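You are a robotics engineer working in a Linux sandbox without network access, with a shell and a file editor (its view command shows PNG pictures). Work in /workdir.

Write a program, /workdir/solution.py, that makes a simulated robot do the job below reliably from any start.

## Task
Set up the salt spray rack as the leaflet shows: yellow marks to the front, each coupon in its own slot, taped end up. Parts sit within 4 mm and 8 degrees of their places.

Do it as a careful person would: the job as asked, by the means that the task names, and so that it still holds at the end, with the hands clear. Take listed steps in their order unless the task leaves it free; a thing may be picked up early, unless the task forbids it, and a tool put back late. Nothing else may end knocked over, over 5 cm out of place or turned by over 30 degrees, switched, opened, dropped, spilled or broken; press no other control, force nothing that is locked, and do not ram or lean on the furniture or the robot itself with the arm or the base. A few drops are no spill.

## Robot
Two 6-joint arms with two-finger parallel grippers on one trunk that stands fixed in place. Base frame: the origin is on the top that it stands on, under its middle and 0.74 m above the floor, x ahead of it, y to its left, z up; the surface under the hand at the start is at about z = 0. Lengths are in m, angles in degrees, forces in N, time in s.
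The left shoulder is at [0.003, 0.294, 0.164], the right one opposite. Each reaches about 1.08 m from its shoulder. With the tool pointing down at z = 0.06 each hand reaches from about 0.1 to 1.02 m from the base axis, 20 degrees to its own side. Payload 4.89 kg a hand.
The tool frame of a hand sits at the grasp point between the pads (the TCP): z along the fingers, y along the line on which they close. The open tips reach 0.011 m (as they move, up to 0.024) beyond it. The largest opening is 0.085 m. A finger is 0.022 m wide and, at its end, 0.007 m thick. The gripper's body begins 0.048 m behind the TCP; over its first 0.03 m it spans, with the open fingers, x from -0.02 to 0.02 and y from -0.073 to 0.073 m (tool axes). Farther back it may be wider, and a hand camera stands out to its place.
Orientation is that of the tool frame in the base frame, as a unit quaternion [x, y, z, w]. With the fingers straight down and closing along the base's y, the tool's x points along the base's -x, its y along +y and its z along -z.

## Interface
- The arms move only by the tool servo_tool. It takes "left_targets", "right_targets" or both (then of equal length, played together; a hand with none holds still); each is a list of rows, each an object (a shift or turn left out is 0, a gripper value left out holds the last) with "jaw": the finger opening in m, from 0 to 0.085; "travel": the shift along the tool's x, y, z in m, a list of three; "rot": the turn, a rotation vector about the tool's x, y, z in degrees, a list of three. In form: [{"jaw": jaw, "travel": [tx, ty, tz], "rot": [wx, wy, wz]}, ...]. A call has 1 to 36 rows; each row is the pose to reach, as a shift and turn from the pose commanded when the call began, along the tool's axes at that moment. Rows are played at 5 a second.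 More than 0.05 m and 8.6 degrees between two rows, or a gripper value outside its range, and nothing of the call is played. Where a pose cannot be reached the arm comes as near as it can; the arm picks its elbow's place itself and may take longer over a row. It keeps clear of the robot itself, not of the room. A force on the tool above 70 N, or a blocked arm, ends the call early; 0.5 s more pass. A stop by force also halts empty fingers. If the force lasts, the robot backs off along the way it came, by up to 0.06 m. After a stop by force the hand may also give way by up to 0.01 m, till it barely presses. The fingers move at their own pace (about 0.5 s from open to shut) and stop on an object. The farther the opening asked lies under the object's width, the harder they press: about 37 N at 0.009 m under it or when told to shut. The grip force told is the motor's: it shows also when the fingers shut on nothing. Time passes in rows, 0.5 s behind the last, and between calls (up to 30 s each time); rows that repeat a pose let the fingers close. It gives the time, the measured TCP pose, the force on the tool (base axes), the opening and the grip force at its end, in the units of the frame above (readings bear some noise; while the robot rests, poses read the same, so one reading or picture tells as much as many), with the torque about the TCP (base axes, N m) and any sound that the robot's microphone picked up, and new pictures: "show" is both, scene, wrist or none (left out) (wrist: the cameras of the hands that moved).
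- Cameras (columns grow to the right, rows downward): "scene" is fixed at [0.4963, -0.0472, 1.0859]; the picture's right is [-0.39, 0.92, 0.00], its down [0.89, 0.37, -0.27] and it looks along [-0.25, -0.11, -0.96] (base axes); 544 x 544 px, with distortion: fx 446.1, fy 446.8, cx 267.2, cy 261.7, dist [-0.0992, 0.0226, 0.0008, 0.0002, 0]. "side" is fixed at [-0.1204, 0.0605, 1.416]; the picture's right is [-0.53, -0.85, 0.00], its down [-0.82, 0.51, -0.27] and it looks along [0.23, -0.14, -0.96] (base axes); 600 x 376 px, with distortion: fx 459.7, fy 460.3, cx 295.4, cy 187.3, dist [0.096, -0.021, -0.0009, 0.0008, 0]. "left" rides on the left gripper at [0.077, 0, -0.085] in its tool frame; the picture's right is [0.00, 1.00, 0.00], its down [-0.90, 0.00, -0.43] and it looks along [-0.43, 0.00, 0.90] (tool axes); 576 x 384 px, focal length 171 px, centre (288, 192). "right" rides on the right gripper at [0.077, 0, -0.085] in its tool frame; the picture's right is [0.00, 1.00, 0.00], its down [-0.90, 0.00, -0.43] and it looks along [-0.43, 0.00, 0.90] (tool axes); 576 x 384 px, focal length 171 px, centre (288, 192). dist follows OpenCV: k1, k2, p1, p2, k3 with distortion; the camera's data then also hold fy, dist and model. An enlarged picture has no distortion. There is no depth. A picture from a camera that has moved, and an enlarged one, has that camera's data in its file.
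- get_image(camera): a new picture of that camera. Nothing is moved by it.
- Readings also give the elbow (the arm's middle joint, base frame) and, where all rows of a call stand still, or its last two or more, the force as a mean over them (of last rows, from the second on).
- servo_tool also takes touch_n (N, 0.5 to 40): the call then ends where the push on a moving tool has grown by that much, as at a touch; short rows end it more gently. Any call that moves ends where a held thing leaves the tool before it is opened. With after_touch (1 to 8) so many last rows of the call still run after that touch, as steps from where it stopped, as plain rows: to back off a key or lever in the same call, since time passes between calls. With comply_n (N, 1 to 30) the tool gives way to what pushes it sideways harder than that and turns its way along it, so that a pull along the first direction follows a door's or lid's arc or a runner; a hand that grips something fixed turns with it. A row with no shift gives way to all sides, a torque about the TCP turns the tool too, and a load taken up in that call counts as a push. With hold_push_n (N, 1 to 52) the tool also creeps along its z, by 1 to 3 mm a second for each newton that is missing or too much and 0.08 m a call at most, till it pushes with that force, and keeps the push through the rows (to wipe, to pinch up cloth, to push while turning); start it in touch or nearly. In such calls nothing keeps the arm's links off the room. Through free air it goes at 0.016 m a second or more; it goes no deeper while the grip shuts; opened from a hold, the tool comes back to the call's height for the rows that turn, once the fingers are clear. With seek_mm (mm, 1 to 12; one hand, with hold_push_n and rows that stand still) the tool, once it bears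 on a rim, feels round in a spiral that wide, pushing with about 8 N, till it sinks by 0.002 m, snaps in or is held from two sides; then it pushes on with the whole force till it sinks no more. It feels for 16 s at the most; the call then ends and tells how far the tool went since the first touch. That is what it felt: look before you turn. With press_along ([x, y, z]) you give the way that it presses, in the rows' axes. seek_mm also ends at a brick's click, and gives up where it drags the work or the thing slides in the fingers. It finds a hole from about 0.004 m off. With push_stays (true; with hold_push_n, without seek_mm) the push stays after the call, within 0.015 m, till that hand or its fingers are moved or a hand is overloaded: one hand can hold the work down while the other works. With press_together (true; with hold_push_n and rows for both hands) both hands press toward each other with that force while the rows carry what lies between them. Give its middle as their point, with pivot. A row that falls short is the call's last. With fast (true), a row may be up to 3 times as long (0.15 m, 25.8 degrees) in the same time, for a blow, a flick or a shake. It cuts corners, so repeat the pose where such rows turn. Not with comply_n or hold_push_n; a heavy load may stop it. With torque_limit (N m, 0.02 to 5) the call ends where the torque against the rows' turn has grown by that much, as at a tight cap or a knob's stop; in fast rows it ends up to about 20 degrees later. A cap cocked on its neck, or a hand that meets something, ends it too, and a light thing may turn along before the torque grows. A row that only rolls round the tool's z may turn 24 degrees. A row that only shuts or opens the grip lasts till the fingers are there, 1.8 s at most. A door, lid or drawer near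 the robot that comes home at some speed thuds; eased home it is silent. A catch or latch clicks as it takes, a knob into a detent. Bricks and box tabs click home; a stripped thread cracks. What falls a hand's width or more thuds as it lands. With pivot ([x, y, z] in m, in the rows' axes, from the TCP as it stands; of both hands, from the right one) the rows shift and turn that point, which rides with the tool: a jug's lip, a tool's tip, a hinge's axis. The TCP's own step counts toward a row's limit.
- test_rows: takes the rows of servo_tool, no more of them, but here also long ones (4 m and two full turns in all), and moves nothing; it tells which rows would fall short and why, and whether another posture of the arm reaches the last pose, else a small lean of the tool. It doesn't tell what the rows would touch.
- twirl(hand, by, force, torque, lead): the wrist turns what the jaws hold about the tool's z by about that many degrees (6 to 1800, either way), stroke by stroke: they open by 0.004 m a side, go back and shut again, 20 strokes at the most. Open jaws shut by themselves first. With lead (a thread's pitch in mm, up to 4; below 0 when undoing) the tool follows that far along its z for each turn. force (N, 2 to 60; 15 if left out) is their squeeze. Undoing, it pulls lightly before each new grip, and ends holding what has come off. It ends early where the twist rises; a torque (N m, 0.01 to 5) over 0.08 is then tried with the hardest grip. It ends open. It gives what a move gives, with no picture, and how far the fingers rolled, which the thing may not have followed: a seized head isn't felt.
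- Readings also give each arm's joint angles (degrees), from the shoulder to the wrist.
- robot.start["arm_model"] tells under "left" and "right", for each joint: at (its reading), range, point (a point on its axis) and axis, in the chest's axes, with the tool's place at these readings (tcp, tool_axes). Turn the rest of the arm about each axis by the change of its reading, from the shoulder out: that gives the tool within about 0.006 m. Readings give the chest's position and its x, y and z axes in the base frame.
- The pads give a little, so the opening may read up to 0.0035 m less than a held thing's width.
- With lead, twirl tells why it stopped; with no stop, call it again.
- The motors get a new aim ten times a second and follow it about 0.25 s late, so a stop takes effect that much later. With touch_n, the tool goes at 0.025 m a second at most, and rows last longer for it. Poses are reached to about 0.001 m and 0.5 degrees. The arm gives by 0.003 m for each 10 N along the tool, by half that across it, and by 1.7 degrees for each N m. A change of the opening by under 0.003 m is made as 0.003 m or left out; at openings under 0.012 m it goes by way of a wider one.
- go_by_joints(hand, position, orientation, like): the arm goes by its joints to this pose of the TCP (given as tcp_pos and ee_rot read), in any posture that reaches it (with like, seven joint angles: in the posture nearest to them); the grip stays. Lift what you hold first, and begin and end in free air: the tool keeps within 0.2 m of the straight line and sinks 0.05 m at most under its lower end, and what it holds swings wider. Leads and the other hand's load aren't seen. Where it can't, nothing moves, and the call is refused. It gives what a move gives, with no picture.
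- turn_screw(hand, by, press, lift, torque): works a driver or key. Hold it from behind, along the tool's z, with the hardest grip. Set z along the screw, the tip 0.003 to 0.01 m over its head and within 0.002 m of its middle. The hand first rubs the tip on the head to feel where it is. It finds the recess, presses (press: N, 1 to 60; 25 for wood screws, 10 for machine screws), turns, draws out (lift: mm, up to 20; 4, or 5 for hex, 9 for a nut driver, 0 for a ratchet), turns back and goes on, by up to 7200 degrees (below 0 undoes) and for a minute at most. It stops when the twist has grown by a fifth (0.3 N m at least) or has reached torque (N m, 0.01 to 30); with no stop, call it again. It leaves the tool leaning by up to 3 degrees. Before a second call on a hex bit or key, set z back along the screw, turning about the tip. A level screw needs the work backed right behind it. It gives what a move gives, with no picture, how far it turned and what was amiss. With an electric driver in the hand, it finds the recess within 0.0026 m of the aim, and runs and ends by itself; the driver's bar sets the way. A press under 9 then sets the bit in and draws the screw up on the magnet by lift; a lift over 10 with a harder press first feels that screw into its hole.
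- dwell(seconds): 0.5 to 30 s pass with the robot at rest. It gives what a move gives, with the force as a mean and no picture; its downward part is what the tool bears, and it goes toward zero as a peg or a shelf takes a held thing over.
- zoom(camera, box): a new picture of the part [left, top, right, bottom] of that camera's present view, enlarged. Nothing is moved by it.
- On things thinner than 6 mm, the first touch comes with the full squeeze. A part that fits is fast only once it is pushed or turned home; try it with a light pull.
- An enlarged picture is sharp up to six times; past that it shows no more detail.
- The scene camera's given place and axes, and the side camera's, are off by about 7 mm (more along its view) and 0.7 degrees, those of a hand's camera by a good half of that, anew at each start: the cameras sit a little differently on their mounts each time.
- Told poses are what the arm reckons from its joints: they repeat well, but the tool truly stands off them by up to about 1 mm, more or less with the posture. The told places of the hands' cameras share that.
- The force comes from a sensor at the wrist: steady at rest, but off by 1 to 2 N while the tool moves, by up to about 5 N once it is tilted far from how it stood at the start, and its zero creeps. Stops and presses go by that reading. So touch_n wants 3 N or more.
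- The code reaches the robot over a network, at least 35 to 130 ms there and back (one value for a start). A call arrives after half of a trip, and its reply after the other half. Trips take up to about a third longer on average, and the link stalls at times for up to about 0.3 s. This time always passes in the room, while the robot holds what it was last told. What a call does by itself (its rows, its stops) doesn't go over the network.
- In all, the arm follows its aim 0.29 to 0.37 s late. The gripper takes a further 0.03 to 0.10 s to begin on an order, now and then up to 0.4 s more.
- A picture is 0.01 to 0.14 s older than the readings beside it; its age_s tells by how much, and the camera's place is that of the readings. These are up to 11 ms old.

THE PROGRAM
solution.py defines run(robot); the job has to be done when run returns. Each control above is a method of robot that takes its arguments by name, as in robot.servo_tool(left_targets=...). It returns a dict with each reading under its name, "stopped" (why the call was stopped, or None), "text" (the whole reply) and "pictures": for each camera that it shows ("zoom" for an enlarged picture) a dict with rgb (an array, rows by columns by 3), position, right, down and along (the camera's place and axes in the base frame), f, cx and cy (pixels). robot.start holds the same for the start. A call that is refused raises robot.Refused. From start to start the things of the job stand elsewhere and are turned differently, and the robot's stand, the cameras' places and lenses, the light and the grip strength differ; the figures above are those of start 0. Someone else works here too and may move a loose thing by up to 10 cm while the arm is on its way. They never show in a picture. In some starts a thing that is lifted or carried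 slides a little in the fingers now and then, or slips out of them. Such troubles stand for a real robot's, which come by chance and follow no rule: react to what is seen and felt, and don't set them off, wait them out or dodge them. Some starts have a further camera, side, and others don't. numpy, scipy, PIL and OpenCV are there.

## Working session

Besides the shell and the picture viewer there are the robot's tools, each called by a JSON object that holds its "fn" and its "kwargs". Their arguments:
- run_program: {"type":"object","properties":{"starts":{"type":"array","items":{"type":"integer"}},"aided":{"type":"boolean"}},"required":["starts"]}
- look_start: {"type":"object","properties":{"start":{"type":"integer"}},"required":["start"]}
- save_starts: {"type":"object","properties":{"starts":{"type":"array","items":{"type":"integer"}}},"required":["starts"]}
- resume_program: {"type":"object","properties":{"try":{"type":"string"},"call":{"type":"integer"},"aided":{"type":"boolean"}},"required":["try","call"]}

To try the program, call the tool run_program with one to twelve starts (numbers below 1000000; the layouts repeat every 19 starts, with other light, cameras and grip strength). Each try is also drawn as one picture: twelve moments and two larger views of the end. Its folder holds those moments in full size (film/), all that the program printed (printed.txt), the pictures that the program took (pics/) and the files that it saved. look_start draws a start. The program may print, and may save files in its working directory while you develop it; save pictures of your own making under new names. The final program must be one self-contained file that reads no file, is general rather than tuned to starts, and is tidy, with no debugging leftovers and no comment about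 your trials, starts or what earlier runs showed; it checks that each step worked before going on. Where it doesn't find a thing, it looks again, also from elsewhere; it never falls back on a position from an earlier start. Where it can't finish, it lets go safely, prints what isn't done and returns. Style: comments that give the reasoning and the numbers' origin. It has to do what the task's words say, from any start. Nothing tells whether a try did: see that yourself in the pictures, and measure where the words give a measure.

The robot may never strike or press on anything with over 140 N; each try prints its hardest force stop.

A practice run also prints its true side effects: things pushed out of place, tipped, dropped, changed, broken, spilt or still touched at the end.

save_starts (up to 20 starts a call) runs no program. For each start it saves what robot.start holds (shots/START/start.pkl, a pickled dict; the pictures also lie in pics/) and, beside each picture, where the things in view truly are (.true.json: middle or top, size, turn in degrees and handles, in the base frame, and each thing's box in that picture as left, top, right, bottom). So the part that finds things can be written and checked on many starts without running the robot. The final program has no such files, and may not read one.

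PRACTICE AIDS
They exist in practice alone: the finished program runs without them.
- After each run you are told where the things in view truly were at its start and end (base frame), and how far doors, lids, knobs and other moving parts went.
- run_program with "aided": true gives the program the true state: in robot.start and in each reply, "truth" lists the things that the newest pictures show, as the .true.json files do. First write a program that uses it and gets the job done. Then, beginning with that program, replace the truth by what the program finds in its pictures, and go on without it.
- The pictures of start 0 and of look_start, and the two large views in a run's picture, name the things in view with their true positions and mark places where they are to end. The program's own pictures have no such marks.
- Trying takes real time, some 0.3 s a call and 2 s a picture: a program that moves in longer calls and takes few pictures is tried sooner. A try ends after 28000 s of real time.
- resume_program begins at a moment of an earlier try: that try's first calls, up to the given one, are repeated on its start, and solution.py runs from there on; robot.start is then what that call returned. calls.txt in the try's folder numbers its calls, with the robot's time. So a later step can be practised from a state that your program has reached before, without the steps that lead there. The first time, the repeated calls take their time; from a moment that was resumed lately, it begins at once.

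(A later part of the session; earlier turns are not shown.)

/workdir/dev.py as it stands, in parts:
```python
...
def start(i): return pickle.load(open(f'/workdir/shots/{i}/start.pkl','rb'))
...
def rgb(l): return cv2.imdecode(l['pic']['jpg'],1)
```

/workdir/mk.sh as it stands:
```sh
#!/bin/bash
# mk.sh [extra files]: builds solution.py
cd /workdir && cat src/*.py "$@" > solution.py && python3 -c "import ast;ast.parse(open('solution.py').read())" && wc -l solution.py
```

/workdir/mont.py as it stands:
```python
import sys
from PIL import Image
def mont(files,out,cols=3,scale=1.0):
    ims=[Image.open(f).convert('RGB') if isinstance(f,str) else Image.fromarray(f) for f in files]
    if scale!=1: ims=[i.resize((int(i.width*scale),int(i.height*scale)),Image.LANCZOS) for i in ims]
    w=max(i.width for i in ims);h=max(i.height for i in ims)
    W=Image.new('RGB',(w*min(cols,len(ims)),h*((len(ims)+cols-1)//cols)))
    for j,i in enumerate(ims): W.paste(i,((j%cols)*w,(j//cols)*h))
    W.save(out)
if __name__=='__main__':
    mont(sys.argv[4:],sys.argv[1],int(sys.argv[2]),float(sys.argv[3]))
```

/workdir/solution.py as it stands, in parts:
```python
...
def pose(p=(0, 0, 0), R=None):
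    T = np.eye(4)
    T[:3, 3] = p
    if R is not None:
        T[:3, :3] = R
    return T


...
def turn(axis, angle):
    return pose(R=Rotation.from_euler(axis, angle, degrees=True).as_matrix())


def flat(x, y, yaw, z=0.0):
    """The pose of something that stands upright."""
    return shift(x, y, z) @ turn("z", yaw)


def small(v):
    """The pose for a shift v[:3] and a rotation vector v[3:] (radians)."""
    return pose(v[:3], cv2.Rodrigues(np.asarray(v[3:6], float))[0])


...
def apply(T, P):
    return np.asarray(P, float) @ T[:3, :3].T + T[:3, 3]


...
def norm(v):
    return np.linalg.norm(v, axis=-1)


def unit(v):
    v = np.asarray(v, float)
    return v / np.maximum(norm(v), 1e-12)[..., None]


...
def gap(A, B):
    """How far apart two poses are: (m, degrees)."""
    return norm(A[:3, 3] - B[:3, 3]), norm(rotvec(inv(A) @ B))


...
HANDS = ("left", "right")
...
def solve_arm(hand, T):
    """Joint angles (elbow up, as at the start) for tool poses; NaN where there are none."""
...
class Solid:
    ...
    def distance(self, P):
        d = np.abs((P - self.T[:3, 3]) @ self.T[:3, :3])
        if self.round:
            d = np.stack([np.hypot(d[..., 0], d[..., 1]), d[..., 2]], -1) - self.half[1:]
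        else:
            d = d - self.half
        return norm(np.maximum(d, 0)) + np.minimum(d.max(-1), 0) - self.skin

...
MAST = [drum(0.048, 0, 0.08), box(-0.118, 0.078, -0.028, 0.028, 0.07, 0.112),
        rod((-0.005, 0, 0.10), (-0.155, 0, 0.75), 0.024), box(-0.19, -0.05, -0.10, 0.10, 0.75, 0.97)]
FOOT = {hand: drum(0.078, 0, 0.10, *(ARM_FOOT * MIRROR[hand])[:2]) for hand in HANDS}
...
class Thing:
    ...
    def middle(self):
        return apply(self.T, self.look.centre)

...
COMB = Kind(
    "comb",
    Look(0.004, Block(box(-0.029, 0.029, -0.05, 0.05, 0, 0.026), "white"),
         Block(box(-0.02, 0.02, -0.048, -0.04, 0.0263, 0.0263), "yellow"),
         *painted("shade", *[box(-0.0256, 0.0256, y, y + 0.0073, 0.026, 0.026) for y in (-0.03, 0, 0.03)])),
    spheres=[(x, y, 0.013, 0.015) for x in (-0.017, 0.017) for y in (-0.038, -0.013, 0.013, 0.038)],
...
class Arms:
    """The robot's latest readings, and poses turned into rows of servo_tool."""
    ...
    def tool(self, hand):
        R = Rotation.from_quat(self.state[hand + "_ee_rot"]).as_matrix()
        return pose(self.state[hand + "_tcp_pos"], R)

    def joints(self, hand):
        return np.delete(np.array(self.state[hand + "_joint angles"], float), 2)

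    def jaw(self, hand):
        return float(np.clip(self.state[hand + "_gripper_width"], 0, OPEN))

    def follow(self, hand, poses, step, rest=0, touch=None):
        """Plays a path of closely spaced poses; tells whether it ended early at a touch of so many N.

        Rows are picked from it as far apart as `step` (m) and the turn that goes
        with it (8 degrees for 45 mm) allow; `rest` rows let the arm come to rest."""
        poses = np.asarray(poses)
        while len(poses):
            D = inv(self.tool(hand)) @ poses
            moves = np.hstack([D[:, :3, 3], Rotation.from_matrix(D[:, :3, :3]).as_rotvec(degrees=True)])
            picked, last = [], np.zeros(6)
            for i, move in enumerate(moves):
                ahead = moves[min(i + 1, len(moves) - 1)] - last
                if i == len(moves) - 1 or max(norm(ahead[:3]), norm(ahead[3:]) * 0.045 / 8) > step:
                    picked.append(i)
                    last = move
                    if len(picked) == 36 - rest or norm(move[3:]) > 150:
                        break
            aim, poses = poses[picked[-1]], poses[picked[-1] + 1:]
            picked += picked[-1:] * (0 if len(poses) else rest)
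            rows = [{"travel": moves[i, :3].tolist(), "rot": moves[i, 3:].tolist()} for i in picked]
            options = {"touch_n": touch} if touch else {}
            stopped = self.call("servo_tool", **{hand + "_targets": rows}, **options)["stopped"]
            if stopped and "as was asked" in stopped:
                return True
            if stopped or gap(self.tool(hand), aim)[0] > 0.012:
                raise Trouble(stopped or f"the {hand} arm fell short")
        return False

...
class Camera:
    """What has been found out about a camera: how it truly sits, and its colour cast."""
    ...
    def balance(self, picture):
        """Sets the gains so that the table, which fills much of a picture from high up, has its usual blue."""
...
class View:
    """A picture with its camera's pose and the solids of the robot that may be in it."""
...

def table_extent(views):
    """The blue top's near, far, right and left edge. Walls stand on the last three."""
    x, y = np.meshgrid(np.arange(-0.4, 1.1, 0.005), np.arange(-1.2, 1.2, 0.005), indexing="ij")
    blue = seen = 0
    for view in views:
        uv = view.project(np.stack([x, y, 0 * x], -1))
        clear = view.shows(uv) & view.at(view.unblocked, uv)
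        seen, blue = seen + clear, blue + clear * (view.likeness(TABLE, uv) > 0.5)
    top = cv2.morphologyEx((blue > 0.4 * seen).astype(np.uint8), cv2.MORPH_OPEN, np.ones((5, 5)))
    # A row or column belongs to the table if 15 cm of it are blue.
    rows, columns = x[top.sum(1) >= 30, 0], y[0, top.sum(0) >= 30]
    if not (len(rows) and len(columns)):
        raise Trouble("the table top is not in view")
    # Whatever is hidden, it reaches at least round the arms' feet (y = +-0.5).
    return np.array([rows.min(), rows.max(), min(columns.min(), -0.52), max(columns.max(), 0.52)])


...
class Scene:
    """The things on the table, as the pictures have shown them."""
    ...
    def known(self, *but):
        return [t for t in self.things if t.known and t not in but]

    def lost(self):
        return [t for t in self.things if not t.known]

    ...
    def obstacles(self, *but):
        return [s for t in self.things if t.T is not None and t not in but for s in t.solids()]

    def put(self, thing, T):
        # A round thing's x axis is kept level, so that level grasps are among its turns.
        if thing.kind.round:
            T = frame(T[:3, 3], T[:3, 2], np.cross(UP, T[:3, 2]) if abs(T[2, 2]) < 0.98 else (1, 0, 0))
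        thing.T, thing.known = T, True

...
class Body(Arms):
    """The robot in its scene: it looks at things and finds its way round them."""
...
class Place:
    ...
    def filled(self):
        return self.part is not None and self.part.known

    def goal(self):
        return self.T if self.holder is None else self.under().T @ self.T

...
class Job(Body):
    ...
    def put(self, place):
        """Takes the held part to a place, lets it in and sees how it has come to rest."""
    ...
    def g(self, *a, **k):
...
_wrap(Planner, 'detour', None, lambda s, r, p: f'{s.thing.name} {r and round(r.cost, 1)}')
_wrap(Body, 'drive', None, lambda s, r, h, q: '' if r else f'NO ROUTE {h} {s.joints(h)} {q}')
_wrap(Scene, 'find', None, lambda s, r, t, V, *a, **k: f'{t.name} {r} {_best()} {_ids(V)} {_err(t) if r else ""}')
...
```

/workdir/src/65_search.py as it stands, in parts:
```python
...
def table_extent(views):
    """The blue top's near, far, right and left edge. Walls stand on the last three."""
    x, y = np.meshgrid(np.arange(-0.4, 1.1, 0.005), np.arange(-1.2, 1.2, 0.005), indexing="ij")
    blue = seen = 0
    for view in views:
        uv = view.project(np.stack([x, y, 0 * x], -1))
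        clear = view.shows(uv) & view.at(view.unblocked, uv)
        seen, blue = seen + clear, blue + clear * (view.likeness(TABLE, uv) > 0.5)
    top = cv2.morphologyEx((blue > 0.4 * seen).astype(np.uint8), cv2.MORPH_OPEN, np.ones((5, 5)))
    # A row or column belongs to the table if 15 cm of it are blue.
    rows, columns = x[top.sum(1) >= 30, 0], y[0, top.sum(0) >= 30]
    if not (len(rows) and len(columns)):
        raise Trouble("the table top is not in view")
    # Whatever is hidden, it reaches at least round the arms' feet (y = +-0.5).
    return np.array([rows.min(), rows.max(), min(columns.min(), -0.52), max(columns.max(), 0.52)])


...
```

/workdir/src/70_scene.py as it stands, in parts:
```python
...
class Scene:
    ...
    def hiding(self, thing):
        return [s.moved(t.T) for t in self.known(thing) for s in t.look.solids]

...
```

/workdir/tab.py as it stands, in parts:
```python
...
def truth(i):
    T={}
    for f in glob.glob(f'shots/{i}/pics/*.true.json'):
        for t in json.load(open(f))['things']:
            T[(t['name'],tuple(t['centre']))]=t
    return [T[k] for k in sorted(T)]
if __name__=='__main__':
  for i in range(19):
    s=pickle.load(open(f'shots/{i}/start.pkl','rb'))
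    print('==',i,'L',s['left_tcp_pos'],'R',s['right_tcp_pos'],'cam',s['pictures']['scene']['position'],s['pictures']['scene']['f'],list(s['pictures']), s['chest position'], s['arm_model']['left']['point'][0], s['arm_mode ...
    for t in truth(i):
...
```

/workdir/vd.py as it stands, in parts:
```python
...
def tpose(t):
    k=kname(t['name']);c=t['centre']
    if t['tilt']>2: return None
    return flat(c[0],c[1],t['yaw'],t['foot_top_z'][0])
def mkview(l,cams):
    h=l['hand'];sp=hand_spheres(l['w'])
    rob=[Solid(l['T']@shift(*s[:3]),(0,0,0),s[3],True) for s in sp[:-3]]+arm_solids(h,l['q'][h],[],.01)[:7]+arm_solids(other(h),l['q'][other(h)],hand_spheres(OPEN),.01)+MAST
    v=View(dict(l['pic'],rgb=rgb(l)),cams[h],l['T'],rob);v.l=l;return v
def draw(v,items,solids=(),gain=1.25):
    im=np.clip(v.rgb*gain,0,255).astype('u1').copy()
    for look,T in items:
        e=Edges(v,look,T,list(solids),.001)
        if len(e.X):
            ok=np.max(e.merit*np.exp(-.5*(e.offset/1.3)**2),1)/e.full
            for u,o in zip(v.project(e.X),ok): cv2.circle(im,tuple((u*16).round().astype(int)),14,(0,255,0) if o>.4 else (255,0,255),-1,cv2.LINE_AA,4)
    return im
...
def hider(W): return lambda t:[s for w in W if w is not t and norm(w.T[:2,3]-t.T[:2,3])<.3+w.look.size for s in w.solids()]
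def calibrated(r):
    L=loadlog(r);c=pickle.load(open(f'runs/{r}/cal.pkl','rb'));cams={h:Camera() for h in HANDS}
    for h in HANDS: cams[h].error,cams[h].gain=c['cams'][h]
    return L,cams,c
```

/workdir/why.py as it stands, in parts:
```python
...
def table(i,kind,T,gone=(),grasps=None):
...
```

```bash
cd /workdir && cat tab.py | head -8; cat > fake.py <<'EOF'
# a kinematic stand-in for the robot with perfect sight, to check plans without the simulator
from dev import *
import sys,time,os
def go(arg):
    i,seed=arg;G={'__name__':'x'};os.environ['DEVLOG']=f'/workdir/v/fake{i}_{seed}.txt'
    exec(compile(open('solution.py').read(),'solution.py','exec'),G);globals().update({k:v for k,v in G.items() if k not in('start','truth','__name__')})
    class Fake:
        class Refused(Exception): pass
        def __init__(s,i):
            s.start=start(i);s.st={k:v for k,v in s.start.items() if k not in('pictures','truth')};s.width=None
        def servo_tool(s,**k):
            for h in HANDS:
                if h+'_targets' in k:
                    rows=k[h+'_targets'];assert len(rows)<=36
                    T0=pose(s.st[h+'_tcp_pos'],Rotation.from_quat(s.st[h+'_ee_rot']).as_matrix());last=np.eye(4)
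                    for r in rows:
                        D=small([*r.get('travel',(0,0,0)),*np.radians(r.get('rot',(0,0,0)))]);g=gap(last,D);assert g[0]<=.05 and g[1]<=8.6,g;last=D
                        if 'jaw' in r: s.st[h+'_gripper_width']=s.width if s.width and r['jaw']<s.width else r['jaw']
                    T=T0@last;s.st[h+'_tcp_pos']=T[:3,3];s.st[h+'_ee_rot']=Rotation.from_matrix(T[:3,:3]).as_quat();q=solve_arm(h,T)[0]
                    if np.isnan(q).any():
                        lo,hi=G['Q_LOW'].copy(),G['Q_HIGH'].copy();G['Q_LOW']-=4;G['Q_HIGH']+=4;q=solve_arm(h,T)[0];G['Q_LOW'][:]=lo;G['Q_HIGH'][:]=hi;assert not np.isnan(q).any()
                    s.st[h+'_joint angles']=np.insert(q,2,0);s.st['time_s']+=.5+len(rows)*.2
            return dict(s.st,stopped=None)
        def dwell(s,**k): return dict(s.st,stopped=None)
    f=Fake(i);tr=truth(i);W=[(G['_kn'](t['name']),flat(*t['centre'][:2],t['yaw'],t['foot_top_z'][0])) for t in tr]
    rest=[T for n,T in W if n=='rest'];tab=TABLES[i]
    class V: robot=[]
    def look(s,*a,**k): G['_D']['pics'].append(0);v=V();v.robot=[];return v
    Body.look=look;G['table_extent']=lambda v:tab;G['calibrate']=lambda *a:None
    Scene.match=lambda s,t,T,*a,**k:(G['_D'].update(score=.7) or .7,T,100);Scene.tell_ends=lambda *a:None;Scene.refit_held=lambda s,t,*a:t.T
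    def find(s,t,*a,**k):
        if t.T is not None: s.put(t,t.T);return True
        for n,T in W:
            if n==t.name and all(o.T is None or norm(o.T[:3,3]-T[:3,3])>.001 for o in s.things): s.put(t,T);return True
        return False
    Scene.find=find;Scene.find_coupons=lambda s,v:[find(s,t) for t in s.lost()]
    pk=Job.pick
    def pick(s,m):
        f.width=m.grasp.width
        return pk(s,m)
    Job.pick=pick;ln=Arms.line
    def line(s,h,T,step=.03,rest=0,touch=None):
        if step==.002: ln(s,h,pose(.007*unit(s.tool(h)[:3,3]-T[:3,3]))@T);return True
        return ln(s,h,T,step,rest,touch)
    Arms.line=line
    if seed: SCRAMBLE(G,seed)
    t=time.time();out=[];G['print']=lambda *a,**k:print(*a,**k) if 'file' in k else out.append(' '.join(map(str,a)))
    G['run'](f);L=open(os.environ['DEVLOG']).read().split('\n')
    picks=' '.join(f"{w[2][:4]}:{w[3][0]}{w[5]}"+('F' if w[7]=='w4' else '')+('D' if 'DETOUR' in w else '') for w in map(str.split,L) if len(w)>6 and w[1]=='pick')
    print(i,seed,f"{time.time()-t:.0f}s {f.st['time_s']:.0f}",picks,[o for o in out if 'set up' not in o],'NOROUTE'*any('NO ROUTE' in l for l in L),flush=True)
TABLES=pickle.load(open('tables.pkl','rb'))
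def SCRAMBLE(G,seed):
    # after the survey, lays one part down somewhere at random near its way to the rack
    Job=G['Job'];adv=Job.advance;rng=np.random.default_rng(seed);which=rng.integers(12);st={'n':0}
    def advance(s,places):
        if sum(p.filled() for p in s.places)==which and not st['n']:
            st['n']=1;t=[t for t in s.scene.known(*[p.part for p in s.places]) if t.kind is places[0].kind][0];a,b=t.middle(),places[0].goal()[:3,3]
            rests=t.kind.rests+([pose((0,0,.026))@turn('x',180)] if t.kind is COMB else [])
            for _ in range(500):
                X=a+rng.uniform()*(b-a)+rng.normal(0,.04,3);R=rests[rng.integers(len(rests))];T=flat(*X[:2],rng.uniform(0,360))@R
                P=apply(T,t.look.spot)
                if min(x.distance(P).min() for x in s.scene.obstacles(t)+MAST+list(FOOT.values()))>.001 and P[:,0].max()<s.scene.table[1] and P[:,0].min()>s.scene.table[0]: s.scene.put(t,T);G['_say']('SCRAMBLED',t.name,T.round(2).tolist());break
        return adv(s,places)
    Job.advance=advance
if __name__=='__main__':
    from multiprocessing import Pool
    args=[tuple(map(int,(a+':0').split(':')[:2])) for a in sys.argv[1:]]
    with Pool(2,maxtasksperchild=1) as p: p.map(go,args,1)
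EOF
cat > t15.py <<'EOF'
from vd import *
T={}
for i in range(19):
    s=start(i);V=[]
    for h in HANDS:
        c=Camera(s['pictures'][h]);c.balance(s['pictures'][h]);tool=pose(s[h+'_tcp_pos'],Rotation.from_quat(s[h+'_ee_rot']).as_matrix())
        V.append(View(s['pictures'][h],c,tool,[]))
    tr=truth(i);r=[t for t in tr if 'rest' in t['name']]
    e=table_extent(V);print(i,e,len(tr),r and r[0]['centre'])
    x=r[0]['centre'];T[i]=np.array([-.08,x[0]+.33,x[1]-.375,x[1]+.945])
pickle.dump(T,open('tables.pkl','wb'))
EOF
python3 t15.py
```

```text
import json,glob,pickle,sys
def truth(i):
    T={}
    for f in glob.glob(f'shots/{i}/pics/*.true.json'):
        for t in json.load(open(f))['things']:
            T[(t['name'],tuple(t['centre']))]=t
    return [T[k] for k in sorted(T)]
if __name__=='__main__':
0 [ 0.07   0.69  -0.775  0.56 ] 15 [0.36, -0.41, 0.017]
1 [-0.055  0.755 -0.535  0.81 ] 16 [0.41, -0.16, 0.017]
2 [ 0.345  0.695 -0.67   0.535] 15 [0.36, -0.31, 0.017]
3 [ 0.23   0.745 -0.62   0.72 ] 16 [0.41, -0.26, 0.017]
4 [-0.075  0.75  -0.54   0.805] 16 [0.41, -0.16, 0.017]
5 [ 0.335  0.74  -0.67   0.66 ] 15 [0.41, -0.31, 0.017]
6 [ 0.325  0.745 -0.625  0.715] 16 [0.41, -0.26, 0.017]
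7 [ 0.315  0.745 -0.72   0.605] 16 [0.41, -0.36, 0.017]
8 [ 0.225  0.745 -0.52   0.815] 16 [0.41, -0.16, 0.017]
9 [ 0.36   0.745 -0.635  0.71 ] 15 [0.41, -0.26, 0.017]
10 [ 0.34   0.74  -0.625  0.7  ] 16 [0.411, -0.248, 0.017]
11 [ 0.27   0.745 -0.715  0.605] 16 [0.41, -0.36, 0.017]
12 [ 0.29   0.745 -0.64   0.7  ] 15 [0.41, -0.26, 0.017]
13 [-0.05   0.74  -0.525  0.805] 16 [0.41, -0.16, 0.017]
14 [ 0.32   0.69  -0.575  0.76 ] 15 []Traceback (most recent call last):
  File "/workdir/t15.py", line 10, in <module>
    x=r[0]['centre'];T[i]=np.array([-.08,x[0]+.33,x[1]-.375,x[1]+.945])
      ~^^^
IndexError: list index out of range
```

```bash
cd /workdir && python3 - <<'EOF'
s=open('/workdir/src/65_search.py').read()
s=s.replace('''it reaches at least round the arms' feet (y = +-0.5).
    return np.array([rows.min(), rows.max(),''','''it reaches at least round the feet of mast and arms.
    return np.array([min(rows.min(), -0.05), rows.max(),''')
open('/workdir/src/65_search.py','w').write(s)
s=open('t15.py').read()
s=s.replace("    x=r[0]['centre'];T[i]=np.array([-.08,x[0]+.33,x[1]-.375,x[1]+.945])","    T[i]=e").replace(";print(i,e,len(tr),r and r[0]['centre'])",";print(i,len(tr),end='; ')")
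open('t15.py','w').write(s)
EOF
python3 t15.py; ./mk.sh devtail.py; export OMP_NUM_THREADS=1; time python3 fake.py 1 3 2>&1 | tail -20
```

```text
0 15; 1 16; 2 15; 3 16; 4 16; 5 15; 6 16; 7 16; 8 16; 9 15; 10 16; 11 16; 12 15; 13 16; 14 15; 15 16; 16 15; 17 16; 18 16; 1964 solution.py
1 0 9s 434 comb:r1.6 comb:l1.8 red:l0.8 purp:l1.2 nick:l1.1 blac:l1.2 gree:r0.8 bras:l1.0 coll:r0.4 coll:l0.8 funn:r0.4 funn:l1.0 [] 
3 0 11s 406 comb:l1.6 comb:r2.1 red:r0.4 purp:r0.7 nick:l1.2 blac:l1.3 gree:r0.7 bras:r0.7 coll:r0.2 coll:r0.6 funn:r0.2 funn:l0.5 [] 
real	0m11.680s
user	0m19.802s
sys	0m0.228s
```

```bash
cd /workdir && export OMP_NUM_THREADS=1; (python3 fake.py $(seq 0 18) > v/fake_all.txt 2>&1 &) ; sleep 3; echo
```

```text
(no output)
```

{"fn": "run_program", "kwargs": {"starts": [0,12], "aided": true}}

```text
start 0: the program ran to its end; ended at 568 s after 266 calls; force stops 0; side effects: none; picture: runs/007_start0/film.png
truly, at the start (base frame, m): salt rack base middle [0.234, -0.136, 0.017], turned -88.0 degrees; brass test coupon middle [0.189, 0.184, 0.042], turned -54.0 degrees; black test coupon middle [0.086, 0.21, 0.042], turned -54.0 degrees; red test coupon middle [0.237, 0.118, 0.042], turned -54.0 degrees; green test coupon middle [0.182, 0.078, 0.042], turned -54.0 degrees; nickel test coupon middle [0.141, 0.25, 0.042], turned -54.0 degrees; purple test coupon middle [0.134, 0.144, 0.042], turned -54.0 degrees; slotted comb middle [0.26, -0.638, 0.013], turned -72.0 degrees; fog collector middle [0.502, -0.52, 0.038], turned -63.0 degrees; fog funnel middle [0.383, -0.165, 0.036], turned 0.0 degrees; slotted comb middle [0.001, -0.135, 0.013], turned -27.0 degrees; fog collector middle [0.24, -0.415, 0.038], turned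 141.0 degrees; fog funnel middle [0.114, -0.297, 0.036], turned -5.0 degrees; leaflet middle [0.567, -0.088, 0.133], turned -90.0 degrees; funnel rest middle [0.36, -0.41, 0.017], turned -90.0 degrees
truly, at the end (base frame, m): salt rack base middle [0.234, -0.136, 0.017], turned -88.0 degrees; brass test coupon middle [0.189, 0.184, 0.042], turned -54.0 degrees; black test coupon middle [0.086, 0.21, 0.042], turned -54.0 degrees; red test coupon middle [0.237, 0.118, 0.042], turned -54.0 degrees; green test coupon middle [0.182, 0.078, 0.042], turned -54.0 degrees; nickel test coupon middle [0.141, 0.25, 0.042], turned -54.0 degrees; purple test coupon middle [0.134, 0.144, 0.042], turned -54.0 degrees; slotted comb middle [0.26, -0.638, 0.013], turned -72.0 degrees; fog collector middle [0.502, -0.52, 0.038], turned -63.0 degrees; fog funnel middle [0.383, -0.165, 0.036], turned 0.0 degrees; slotted comb middle [-0.014, -0.201, 0.05], turned -90.0 degrees; fog collector middle [0.24, -0.415, 0.038], turned 141.0 degrees; fog funnel middle [0.114, -0.297, 0.036], turned -5.0 degrees
Trouble: there is no way to the comb.
Trouble: there is no way to the comb.
Not in place: comb, comb, red, purple, black, nickel, brass, green, collector, collector, funnel, funnel.

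start 12: the program ran to its end; ended at 577 s after 323 calls; force stops 0; side effects: none; picture: runs/007_start12/film.png
truly, at the start (base frame, m): salt rack base middle [0.254, 0.025, 0.017], turned -89.0 degrees; brass test coupon middle [0.349, 0.354, 0.042], turned -77.0 degrees; black test coupon middle [0.264, 0.419, 0.042], turned -77.0 degrees; red test coupon middle [0.367, 0.274, 0.042], turned -77.0 degrees; green test coupon middle [0.301, 0.259, 0.042], turned -77.0 degrees; nickel test coupon middle [0.331, 0.434, 0.042], turned -77.0 degrees; purple test coupon middle [0.283, 0.339, 0.042], turned -77.0 degrees; slotted comb middle [0.253, -0.208, 0.013], turned 172.0 degrees; fog collector middle [0.137, -0.292, 0.038], turned -56.0 degrees; fog funnel middle [0.44, 0.051, 0.036], turned -42.0 degrees; slotted comb middle [0.43, -0.083, 0.013], turned -22.0 degrees; fog collector middle [0.27, -0.422, 0.038], turned -171.0 degrees; fog funnel middle [0.437, -0.383, 0.036], turned 124.0 degrees; leaflet middle [0.628, -0.001, 0.133], turned -89.0 degrees; funnel rest middle [0.41, -0.26, 0.017], turned -90.0 degrees
truly, at the end (base frame, m): salt rack base middle [0.254, 0.025, 0.017], turned -89.0 degrees; brass test coupon middle [0.349, 0.354, 0.042], turned -77.0 degrees; black test coupon middle [0.264, 0.419, 0.042], turned -77.0 degrees; red test coupon middle [0.367, 0.274, 0.042], turned -77.0 degrees; green test coupon middle [0.301, 0.259, 0.042], turned -77.0 degrees; nickel test coupon middle [0.331, 0.434, 0.042], turned -77.0 degrees; purple test coupon middle [0.283, 0.339, 0.042], turned -77.0 degrees; slotted comb middle [0.256, -0.019, 0.031], turned -89.0 degrees; fog collector middle [0.137, -0.292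, 0.038], turned -56.0 degrees; fog funnel middle [0.44, 0.051, 0.036], turned -42.0 degrees; slotted comb middle [0.435, -0.08, 0.05], turned -45.0 degrees; fog collector middle [0.27, -0.422, 0.038], turned -171.0 degrees; fog funnel middle [0.437, -0.383, 0.036], turned 124.0 degrees
Not in place: comb, red, purple, black, nickel, brass, green, collector, collector, funnel, funnel.
```

```bash
cd /workdir && head -75 runs/007_start12/log.txt | cut -c1-190; cat v/fake_all.txt | cut -c1-330
```

```text
   0.0  survey 
  39.2   find -> leaflet True 0.41 [0, 1, 2, 3, 4, 5, 6, 7, 8, 9, 10, 11, 12, 13] [610, -6, 132] tilt 0 yaw -89 
  39.2   find -> base True 0.25 [0, 1, 2, 3, 4, 5, 6, 7, 8, 9, 10, 11, 12, 13] [252, 17, 17] tilt 0 yaw -89 ERR [-1.6 -7.8  0. ] true tilt 0 yaw -89 
  39.2   find -> stand True 0.16 [0, 1, 2, 3, 4, 5, 6, 7, 8, 9, 10, 11, 12, 13] [319, 342, 10] tilt 0 yaw -72 ERR [ 2.6 -3.8 -0.1] true tilt 0 yaw -77 
  39.2   find -> rest True 0.17 [0, 1, 2, 3, 4, 5, 6, 7, 8, 9, 10, 11, 12, 13] [410, -267, 17] tilt 0 yaw -90 
  39.2   find -> comb True 0.23 [0, 1, 2, 3, 4, 5, 6, 7, 8, 9, 10, 11, 12, 13] [431, -94, 13] tilt 0 yaw -22 ERR [  1.4 -10.9   0.2] true tilt 0 yaw -22 
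  39.2   find -> comb True 0.24 [0, 1, 2, 3, 4, 5, 6, 7, 8, 9, 10, 11, 12, 13] [250, -213, 13] tilt 0 yaw 172 ERR [-2.6 -5.5  0.2] true tilt 0 yaw 172 
  39.2   find -> funnel True 0.61 [0, 1, 2, 3, 4, 5, 6, 7, 8, 9, 10, 11, 12, 13] [440, 51, 36] tilt 0 yaw 0 ERR [ 0.  -0.1  0. ] true tilt 0 yaw -42 
  39.2   find -> funnel True 0.60 [0, 1, 2, 3, 4, 5, 6, 7, 8, 9, 10, 11, 12, 13] [438, -383, 36] tilt 0 yaw 0 ERR [0.5 0.2 0. ] true tilt 0 yaw 124 
  39.2   find -> collector True 0.59 [0, 1, 2, 3, 4, 5, 6, 7, 8, 9, 10, 11, 12, 13] [137, -293, 37] tilt 0 yaw 0 ERR [ 0.1 -0.7 -0.8] true tilt 0 yaw -56 
  39.2   find -> collector True 0.48 [0, 1, 2, 3, 4, 5, 6, 7, 8, 9, 10, 11, 12, 13] [271, -422, 37] tilt 0 yaw 0 ERR [ 0.5 -0.3 -0.8] true tilt 0 yaw -171 
  95.4   refit -> red ok 0.52 [14, 15, 16, 17, 18, 19, 20, 21] [368, 274, 42] tilt 1 yaw -77 ERR [0.8 0.  0.1] true tilt 0 yaw -77 
  95.4   refit -> purple ok 0.57 [14, 15, 16, 17, 18, 19, 20, 21] [283, 339, 42] tilt 1 yaw -77 ERR [ 0.3 -0.1 -0.3] true tilt 0 yaw -77 
  95.4   refit -> black ok 0.57 [14, 15, 16, 17, 18, 19, 20, 21] [265, 419, 42] tilt 0 yaw -77 ERR [ 1.1  0.  -0.5] true tilt 0 yaw -77 
  95.4   refit -> nickel ok 0.53 [14, 15, 16, 17, 18, 19, 20, 21] [331, 434, 42] tilt 1 yaw -77 ERR [ 0.1 -0.3 -0.1] true tilt 0 yaw -77 
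  95.4   refit -> brass ok 0.53 [14, 15, 16, 17, 18, 19, 20, 21] [349, 354, 42] tilt 1 yaw -77 ERR [ 0.4  0.  -0. ] true tilt 0 yaw -77 
  95.4   refit -> green ok 0.56 [14, 15, 16, 17, 18, 19, 20, 21] [302, 259, 42] tilt 0 yaw -77 ERR [ 0.8 -0.2 -0.2] true tilt 0 yaw -77 
  95.4  survey -> table [-0.085, 0.74, -0.64, 0.71] left [ 3.4 -0.8 -4.9 -0.1  0.2 -0.3] right [ 1.4  4.6  9.5 -0.2  0.2 -0.1]
          leaflet True [608, -2, 132] tilt 0 yaw -89 ERR [-19.9  -0.8  -0.6] true tilt 0 yaw -89
          base True [255, 25, 17] tilt 0 yaw -89 ERR [1.2 0.3 0. ] true tilt 0 yaw -89
          stand True [317, 346, 10] tilt 0 yaw -77 ERR [ 0.7  0.4 -0.1] true tilt 0 yaw -77
          rest True [411, -260, 17] tilt 0 yaw -90
          comb True [431, -84, 13] tilt 0 yaw -22 ERR [ 1.2 -0.7  0.2] true tilt 0 yaw -22
          comb True [254, -208, 13] tilt 0 yaw 171 ERR [ 0.7 -0.1  0.2] true tilt 0 yaw 172
          funnel True [440, 51, 36] tilt 0 yaw 0 ERR [ 0.4 -0.4  0. ] true tilt 0 yaw -42
          funnel True [437, -383, 36] tilt 0 yaw 1 ERR [0.4 0.3 0. ] true tilt 0 yaw 124
          collector True [138, -293, 37] tilt 0 yaw 1 ERR [ 0.8 -1.1 -0.8] true tilt 0 yaw -56
          collector True [271, -422, 37] tilt 0 yaw -1 ERR [ 0.5 -0.2 -0.8] true tilt 0 yaw -171
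          red True [368, 274, 42] tilt 1 yaw -77 ERR [0.8 0.  0.1] true tilt 0 yaw -77
          purple True [283, 339, 42] tilt 1 yaw -77 ERR [ 0.3 -0.1 -0.3] true tilt 0 yaw -77
          black True [265, 419, 42] tilt 0 yaw -77 ERR [ 1.1  0.  -0.5] true tilt 0 yaw -77
          nickel True [331, 434, 42] tilt 1 yaw -77 ERR [ 0.1 -0.3 -0.1] true tilt 0 yaw -77
          brass True [349, 354, 42] tilt 1 yaw -77 ERR [ 0.4  0.  -0. ] true tilt 0 yaw -77
          green True [302, 259, 42] tilt 0 yaw -77 ERR [ 0.8 -0.2 -0.2] true tilt 0 yaw -77 [25s]
  95.4  pick comb left cost 1.6 g1 w58 lean 0/0  call 50
 108.7   refit -> comb ok 0.55 [23] [432, -84, 13] tilt 0 yaw -22 ERR [ 1.6 -0.5  0.4] true tilt 0 yaw -22 
 108.7  pick -> REPLAN 
 108.7  pick comb left cost 1.5 g0 w58 lean 0/0  call 55
 112.9   refit -> comb ok 0.68 [25] [254, -208, 14] tilt 0 yaw 172 ERR [ 0.7 -0.1  0.6] true tilt 0 yaw 172 
 125.6   refit -> comb ok 0.63 [25, 26] [254, -208, 14] tilt 0 yaw 172 ERR [ 0.8 -0.1  0.8] true tilt 0 yaw 172 
 129.8   held 0.64 [27]  [0.1 0.4 0.1] [ 0.1 -0.1  0. ]  [ 1.3  0.  -0.1] true tilt 0 yaw 172
 129.8  put comb  call 70
 138.4   held 0.53 [28]  [ 0.  -0.2  0.1] [ 0.  0. -0.]  [ 0.8 -0.3  0.2] true tilt 0 yaw -89
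 138.4   refit -> base ok 0.54 [28, 29] [255, 25, 17] tilt 0 yaw -89 ERR [0.9 0.3 0. ] true tilt 0 yaw -89 
 143.4   held 0.58 [30]  [-0.3 -0.  -0.2] [-0.  -0.1  0. ]  [0.6 0.2 0.3] true tilt 1 yaw -89
 143.4   refit -> base ok 0.53 [29, 30] [255, 26, 17] tilt 0 yaw -89 ERR [1.2 0.5 0. ] true tilt 0 yaw -89 
 149.9   insert True short by 7.4 call 82
 153.3   refit -> comb ok 0.66 [31] [257, -19, 31] tilt 0 yaw -89 ERR [ 0.7 -0.   0.3] true tilt 0 yaw -89 
 153.3   refit -> base ok 0.50 [31] [255, 25, 17] tilt 0 yaw -89 ERR [1.3 0.4 0. ] true tilt 0 yaw -89 
 153.3   judge True [ 0.5 -0.4  0.1] 0.3
 153.3  put -> filled 
 153.3  detour -> comb 13.8 [4s]
 153.3  pick comb left cost 13.8 g126 w58 lean 45/45 DETOUR call 85
 163.7   refit -> comb ok 0.76 [33] [432, -83, 13] tilt 180 yaw -22 ERR [ 1.5 -0.1  0. ] true tilt 0 yaw -22 
 172.8   refit -> comb ok 0.80 [33, 34] [432, -83, 13] tilt 180 yaw -22 ERR [ 1.5 -0.2  0.2] true tilt 0 yaw -22 
 177.1   held 0.81 [35]  [0.3 0.5 0.3] [ 0.2  0.2 -0.1]  [1.3 0.2 0.2] true tilt 0 yaw -21
 177.1  put comb ASIDE call 98
 186.3   held 0.39 [36]  [-0.2 -0.1  0.1] [ 0.1  0.  -0. ]  [ 0.8 -0.1  0.6] true tilt 90 yaw -45
 192.2   held 0.37 [38]  [ 0.1 -0.2  0.2] [-0.1  0.2 -0. ]  [ 0.1 -0.4  0.2] true tilt 91 yaw -45
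 199.1   insert True short by 7.3 call 110
 202.1   refit -> comb ok 0.51 [39] [435, -80, 50] tilt 90 yaw -45 ERR [ 0.4 -0.5 -0.3] true tilt 90 yaw -45 
 202.1   inspect comb
 215.4    find -> comb True 0.55 [40, 41, 42] [436, -80, 50] tilt 90 yaw -45 ERR [ 0.9 -0.1  0.1] true tilt 90 yaw -45 
 215.4    refit -> comb ok 0.55 [40, 41, 42] [436, -80, 50] tilt 90 yaw -45 ERR [ 0.9 -0.1  0.1] true tilt 90 yaw -45 
 215.4   inspect -> True [436, -80, 50] tilt 90 yaw -45 ERR [ 0.9 -0.1  0.1] true tilt 90 yaw -45 [2s]
 215.4  pick comb left cost 3.9 g14 w58 lean 45/45  call 120
 223.2   refit -> comb ok 0.37 [44] [435, -80, 50] tilt 90 yaw -45 ERR [ 0.2  0.  -0.4] true tilt 90 yaw -45 
 223.2  pick -> REPLAN 
 223.2  pick comb left cost 3.8 g15 w58 lean 45/45  call 125
 233.5   GONE ['comb'] [45]
 233.5   refit -> comb FAILED 0.09 [46] [435, -80, 50] tilt 90 yaw -45 ERR [ 0.1 -0.2 -0.5] true tilt 90 yaw -45 
 233.5  pick -> REPLAN 
 233.5  search comb call 132
 250.4   find -> comb True 0.41 [47, 48, 49] [436, -80, 50] tilt 90 yaw 135 ERR [ 1.3 -0.   0.1] true tilt 90 yaw -45 
 250.4   inspect comb
1 0 10s 434 comb:r1.6 comb:l1.8 red:l0.8 purp:l1.2 nick:l1.1 blac:l1.2 gree:r0.8 bras:l1.0 coll:r0.4 coll:l0.8 funn:r0.4 funn:l1.0 [] 
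0 0 26s 853 comb:r1.6 comb:r2.2 red:r0.5 purp:r0.7 blac:r0.7 nick:r0.8 gree:r0.6 bras:r0.6 coll:l0.4 coll:r0.9 funn:l0.3 funn:l2.0 [] 
2 0 25s 881 comb:r1.8 comb:l3.5 red:r0.5 purp:r0.6 nick:r0.7 blac:r5.8F bras:r0.4 gree:r0.5 coll:r0.3 coll:r1.0 funn:l0.4 funn:r0.8 [] NOROUTE
3 0 10s 406 comb:l1.6 comb:r2.1 red:r0.4 purp:r0.7 nick:l1.2 blac:l1.3 gree:r0.7 bras:r0.7 coll:r0.2 coll:r0.6 funn:r0.2 funn:l0.5 [] 
4 0 8s 430 comb:l1.7 comb:r2.0 red:r0.6 purp:l1.0 nick:l0.8 blac:l0.9 bras:l0.7 gree:r0.7 coll:r0.2 coll:r0.3 funn:r0.3 funn:l1.4 [] 
6 0 21s 419 comb:l1.8 comb:l2.3 red:l0.7 purp:r0.9 blac:r1.0 nick:r1.2 gree:r0.7 bras:r0.9 coll:l0.4 coll:r1.2 funn:r0.5 funn:l1.2 [] NOROUTE
7 0 13s 388 comb:l1.5 comb:l1.7 red:l0.6 purp:l0.7 blac:r0.7 nick:r0.9 gree:r0.6 bras:r0.7 coll:l0.5 coll:l0.9 funn:l0.5 funn:r1.1 [] NOROUTE
5 0 49s 886 comb:l1.8 comb:r3.8 red:r0.5 purp:r0.7 blac:r0.9 nick:r0.9 gree:r0.6 bras:r0.6 coll:r0.7 coll:r1.8 funn:r0.2 funn:l0.3 [] NOROUTE
9 0 41s 829 comb:r1.5 comb:l2.2 red:r1.0 purp:r1.8 nick:r0.9 blac:l7.6 gree:r0.6 bras:r0.8 coll:r0.3 coll:r2.5 funn:r0.4 funn:r0.5 [] 
10 0 8s 400 comb:l1.6 comb:l3.1 red:r0.6 purp:r0.9 nick:l0.9 blac:l0.9 bras:l0.7 gree:r0.8 coll:r0.4 coll:r0.7 funn:r0.3 funn:r0.4 [] 
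11 0 9s 396 comb:l1.5 comb:r2.3 red:r0.5 purp:r0.7 blac:r0.7 nick:r0.9 gree:r0.6 bras:l0.7 coll:l0.3 coll:l1.4 funn:l0.2 funn:r0.5 [] 
12 0 34s 874 comb:r1.6 comb:r1.7 red:r0.5 purp:r0.7 blac:r0.8 nick:l1.0 gree:r0.6 bras:r0.7 coll:l0.7 coll:l1.2 funn:l0.3 funn:r0.8 [] 
13 0 11s 439 comb:l1.6 comb:l1.7 red:r0.7 purp:l1.2 nick:l1.0 blac:l1.0 bras:l0.8 gree:r0.8 coll:l0.4 coll:l0.8 funn:l0.3 funn:r0.6 [] 
8 0 160s 293 comb:l1.7 comb:r1.8 red:r0.4 purp:r0.7 nick:l0.9 nick:l1.1 nick:l1.1 nick:l1.5 nick:l1.5 blac:l1.6 blac:l1.6 nick:l1.8 nick:l2.0 nick:l2.1 blac:l2.1 blac:l2.1 nick:l2.2 nick:l2.2 ['Trouble: there is no way to the nickel.', 'Trouble: there is no way to the nickel.', 'Trouble: there is no way to the nickel.', 'Trouble
15 0 12s 423 comb:l1.6 comb:l1.9 red:l0.6 purp:r0.8 blac:r1.0 nick:l1.1 gree:r0.7 bras:r0.8 coll:r1.2 coll:r2.4 funn:r0.3 funn:r0.5 [] 
16 0 35s 869 comb:r1.6 comb:l1.9 red:r0.5 purp:r0.6 nick:r1.7 blac:r5.4F bras:r0.5 gree:r0.5 coll:r0.3 coll:r2.9 funn:r0.4 funn:r0.9 [] 
14 0 142s 386 comb:r1.7 comb:l2.0 purp:r1.1 red:r1.3 nick:l1.3 nick:l1.2 nick:l1.5 nick:l1.6 blac:l1.8 blac:l1.8 nick:l2.1 nick:l2.1 blac:l2.2 blac:l2.3 nick:l2.3 nick:l2.3 nick:l2.5 nick:l2.5 ['Trouble: there is no way to the nickel.', 'Trouble: there is no way to the nickel.', 'Trouble: there is no way to the nickel.', 'Troubl
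18 0 14s 422 comb:l1.6 comb:l1.7 red:l0.6 purp:r0.8 nick:l1.1 blac:l1.4 gree:r0.7 bras:l0.8 coll:r0.6 coll:l0.9 funn:r0.3 funn:r0.5 [] 
17 0 117s 291 comb:r2.1 comb:r5.8 purp:l2.0 red:l3.7 nick:l2.6 nick:l2.5 nick:l2.9 nick:l2.9 blac:l3.1 blac:l3.1 nick:l3.2 nick:l3.2 nick:l3.5 nick:l3.5 nick:l3.9 blac:l3.9 nick:l3.9 blac:l3.9 ['Trouble: there is no way to the nickel.', 'Trouble: there is no way to the nickel.', 'Trouble: there is no way to the nickel.', 'Troubl
```

```bash
cd /workdir && cat > see.py <<'EOF'
# see.py run id id ...: draws logged views with the things as the program had them at the next view
from vd import *
def load(r): return pickle.load(open(f'/workdir/runs/{r}/log.pkl','rb'))
def view(l):
    p=dict(l['pic'],rgb=rgb(l));c=Camera(p);c.error,c.gain=l['cam'];return mkview(l,{l['hand']:c})
def scene(l):
    S=Scene();S.table=l['table']
    for t,(T,k) in zip(S.things,l['things']): t.T,t.known=T,k
    return S
if __name__=='__main__':
    L=load(sys.argv[1]);ims=[]
    for a in sys.argv[2:]:
        i=int(a.rstrip('r'));v=view(L[i]);S=scene(L[i])
        im=draw(v,[] if a.endswith('r') else [(t.look,t.T) for t in S.things if t.T is not None],S.hiding(None));cv2.putText(im,a,(5,20),0,.7,(255,255,255),2);ims.append(im)
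    mont(ims,'v/a.png',min(3,len(ims)))
EOF
python3 see.py 007_start12 36 44 46 23 31 29
```

```text
(no output)
```

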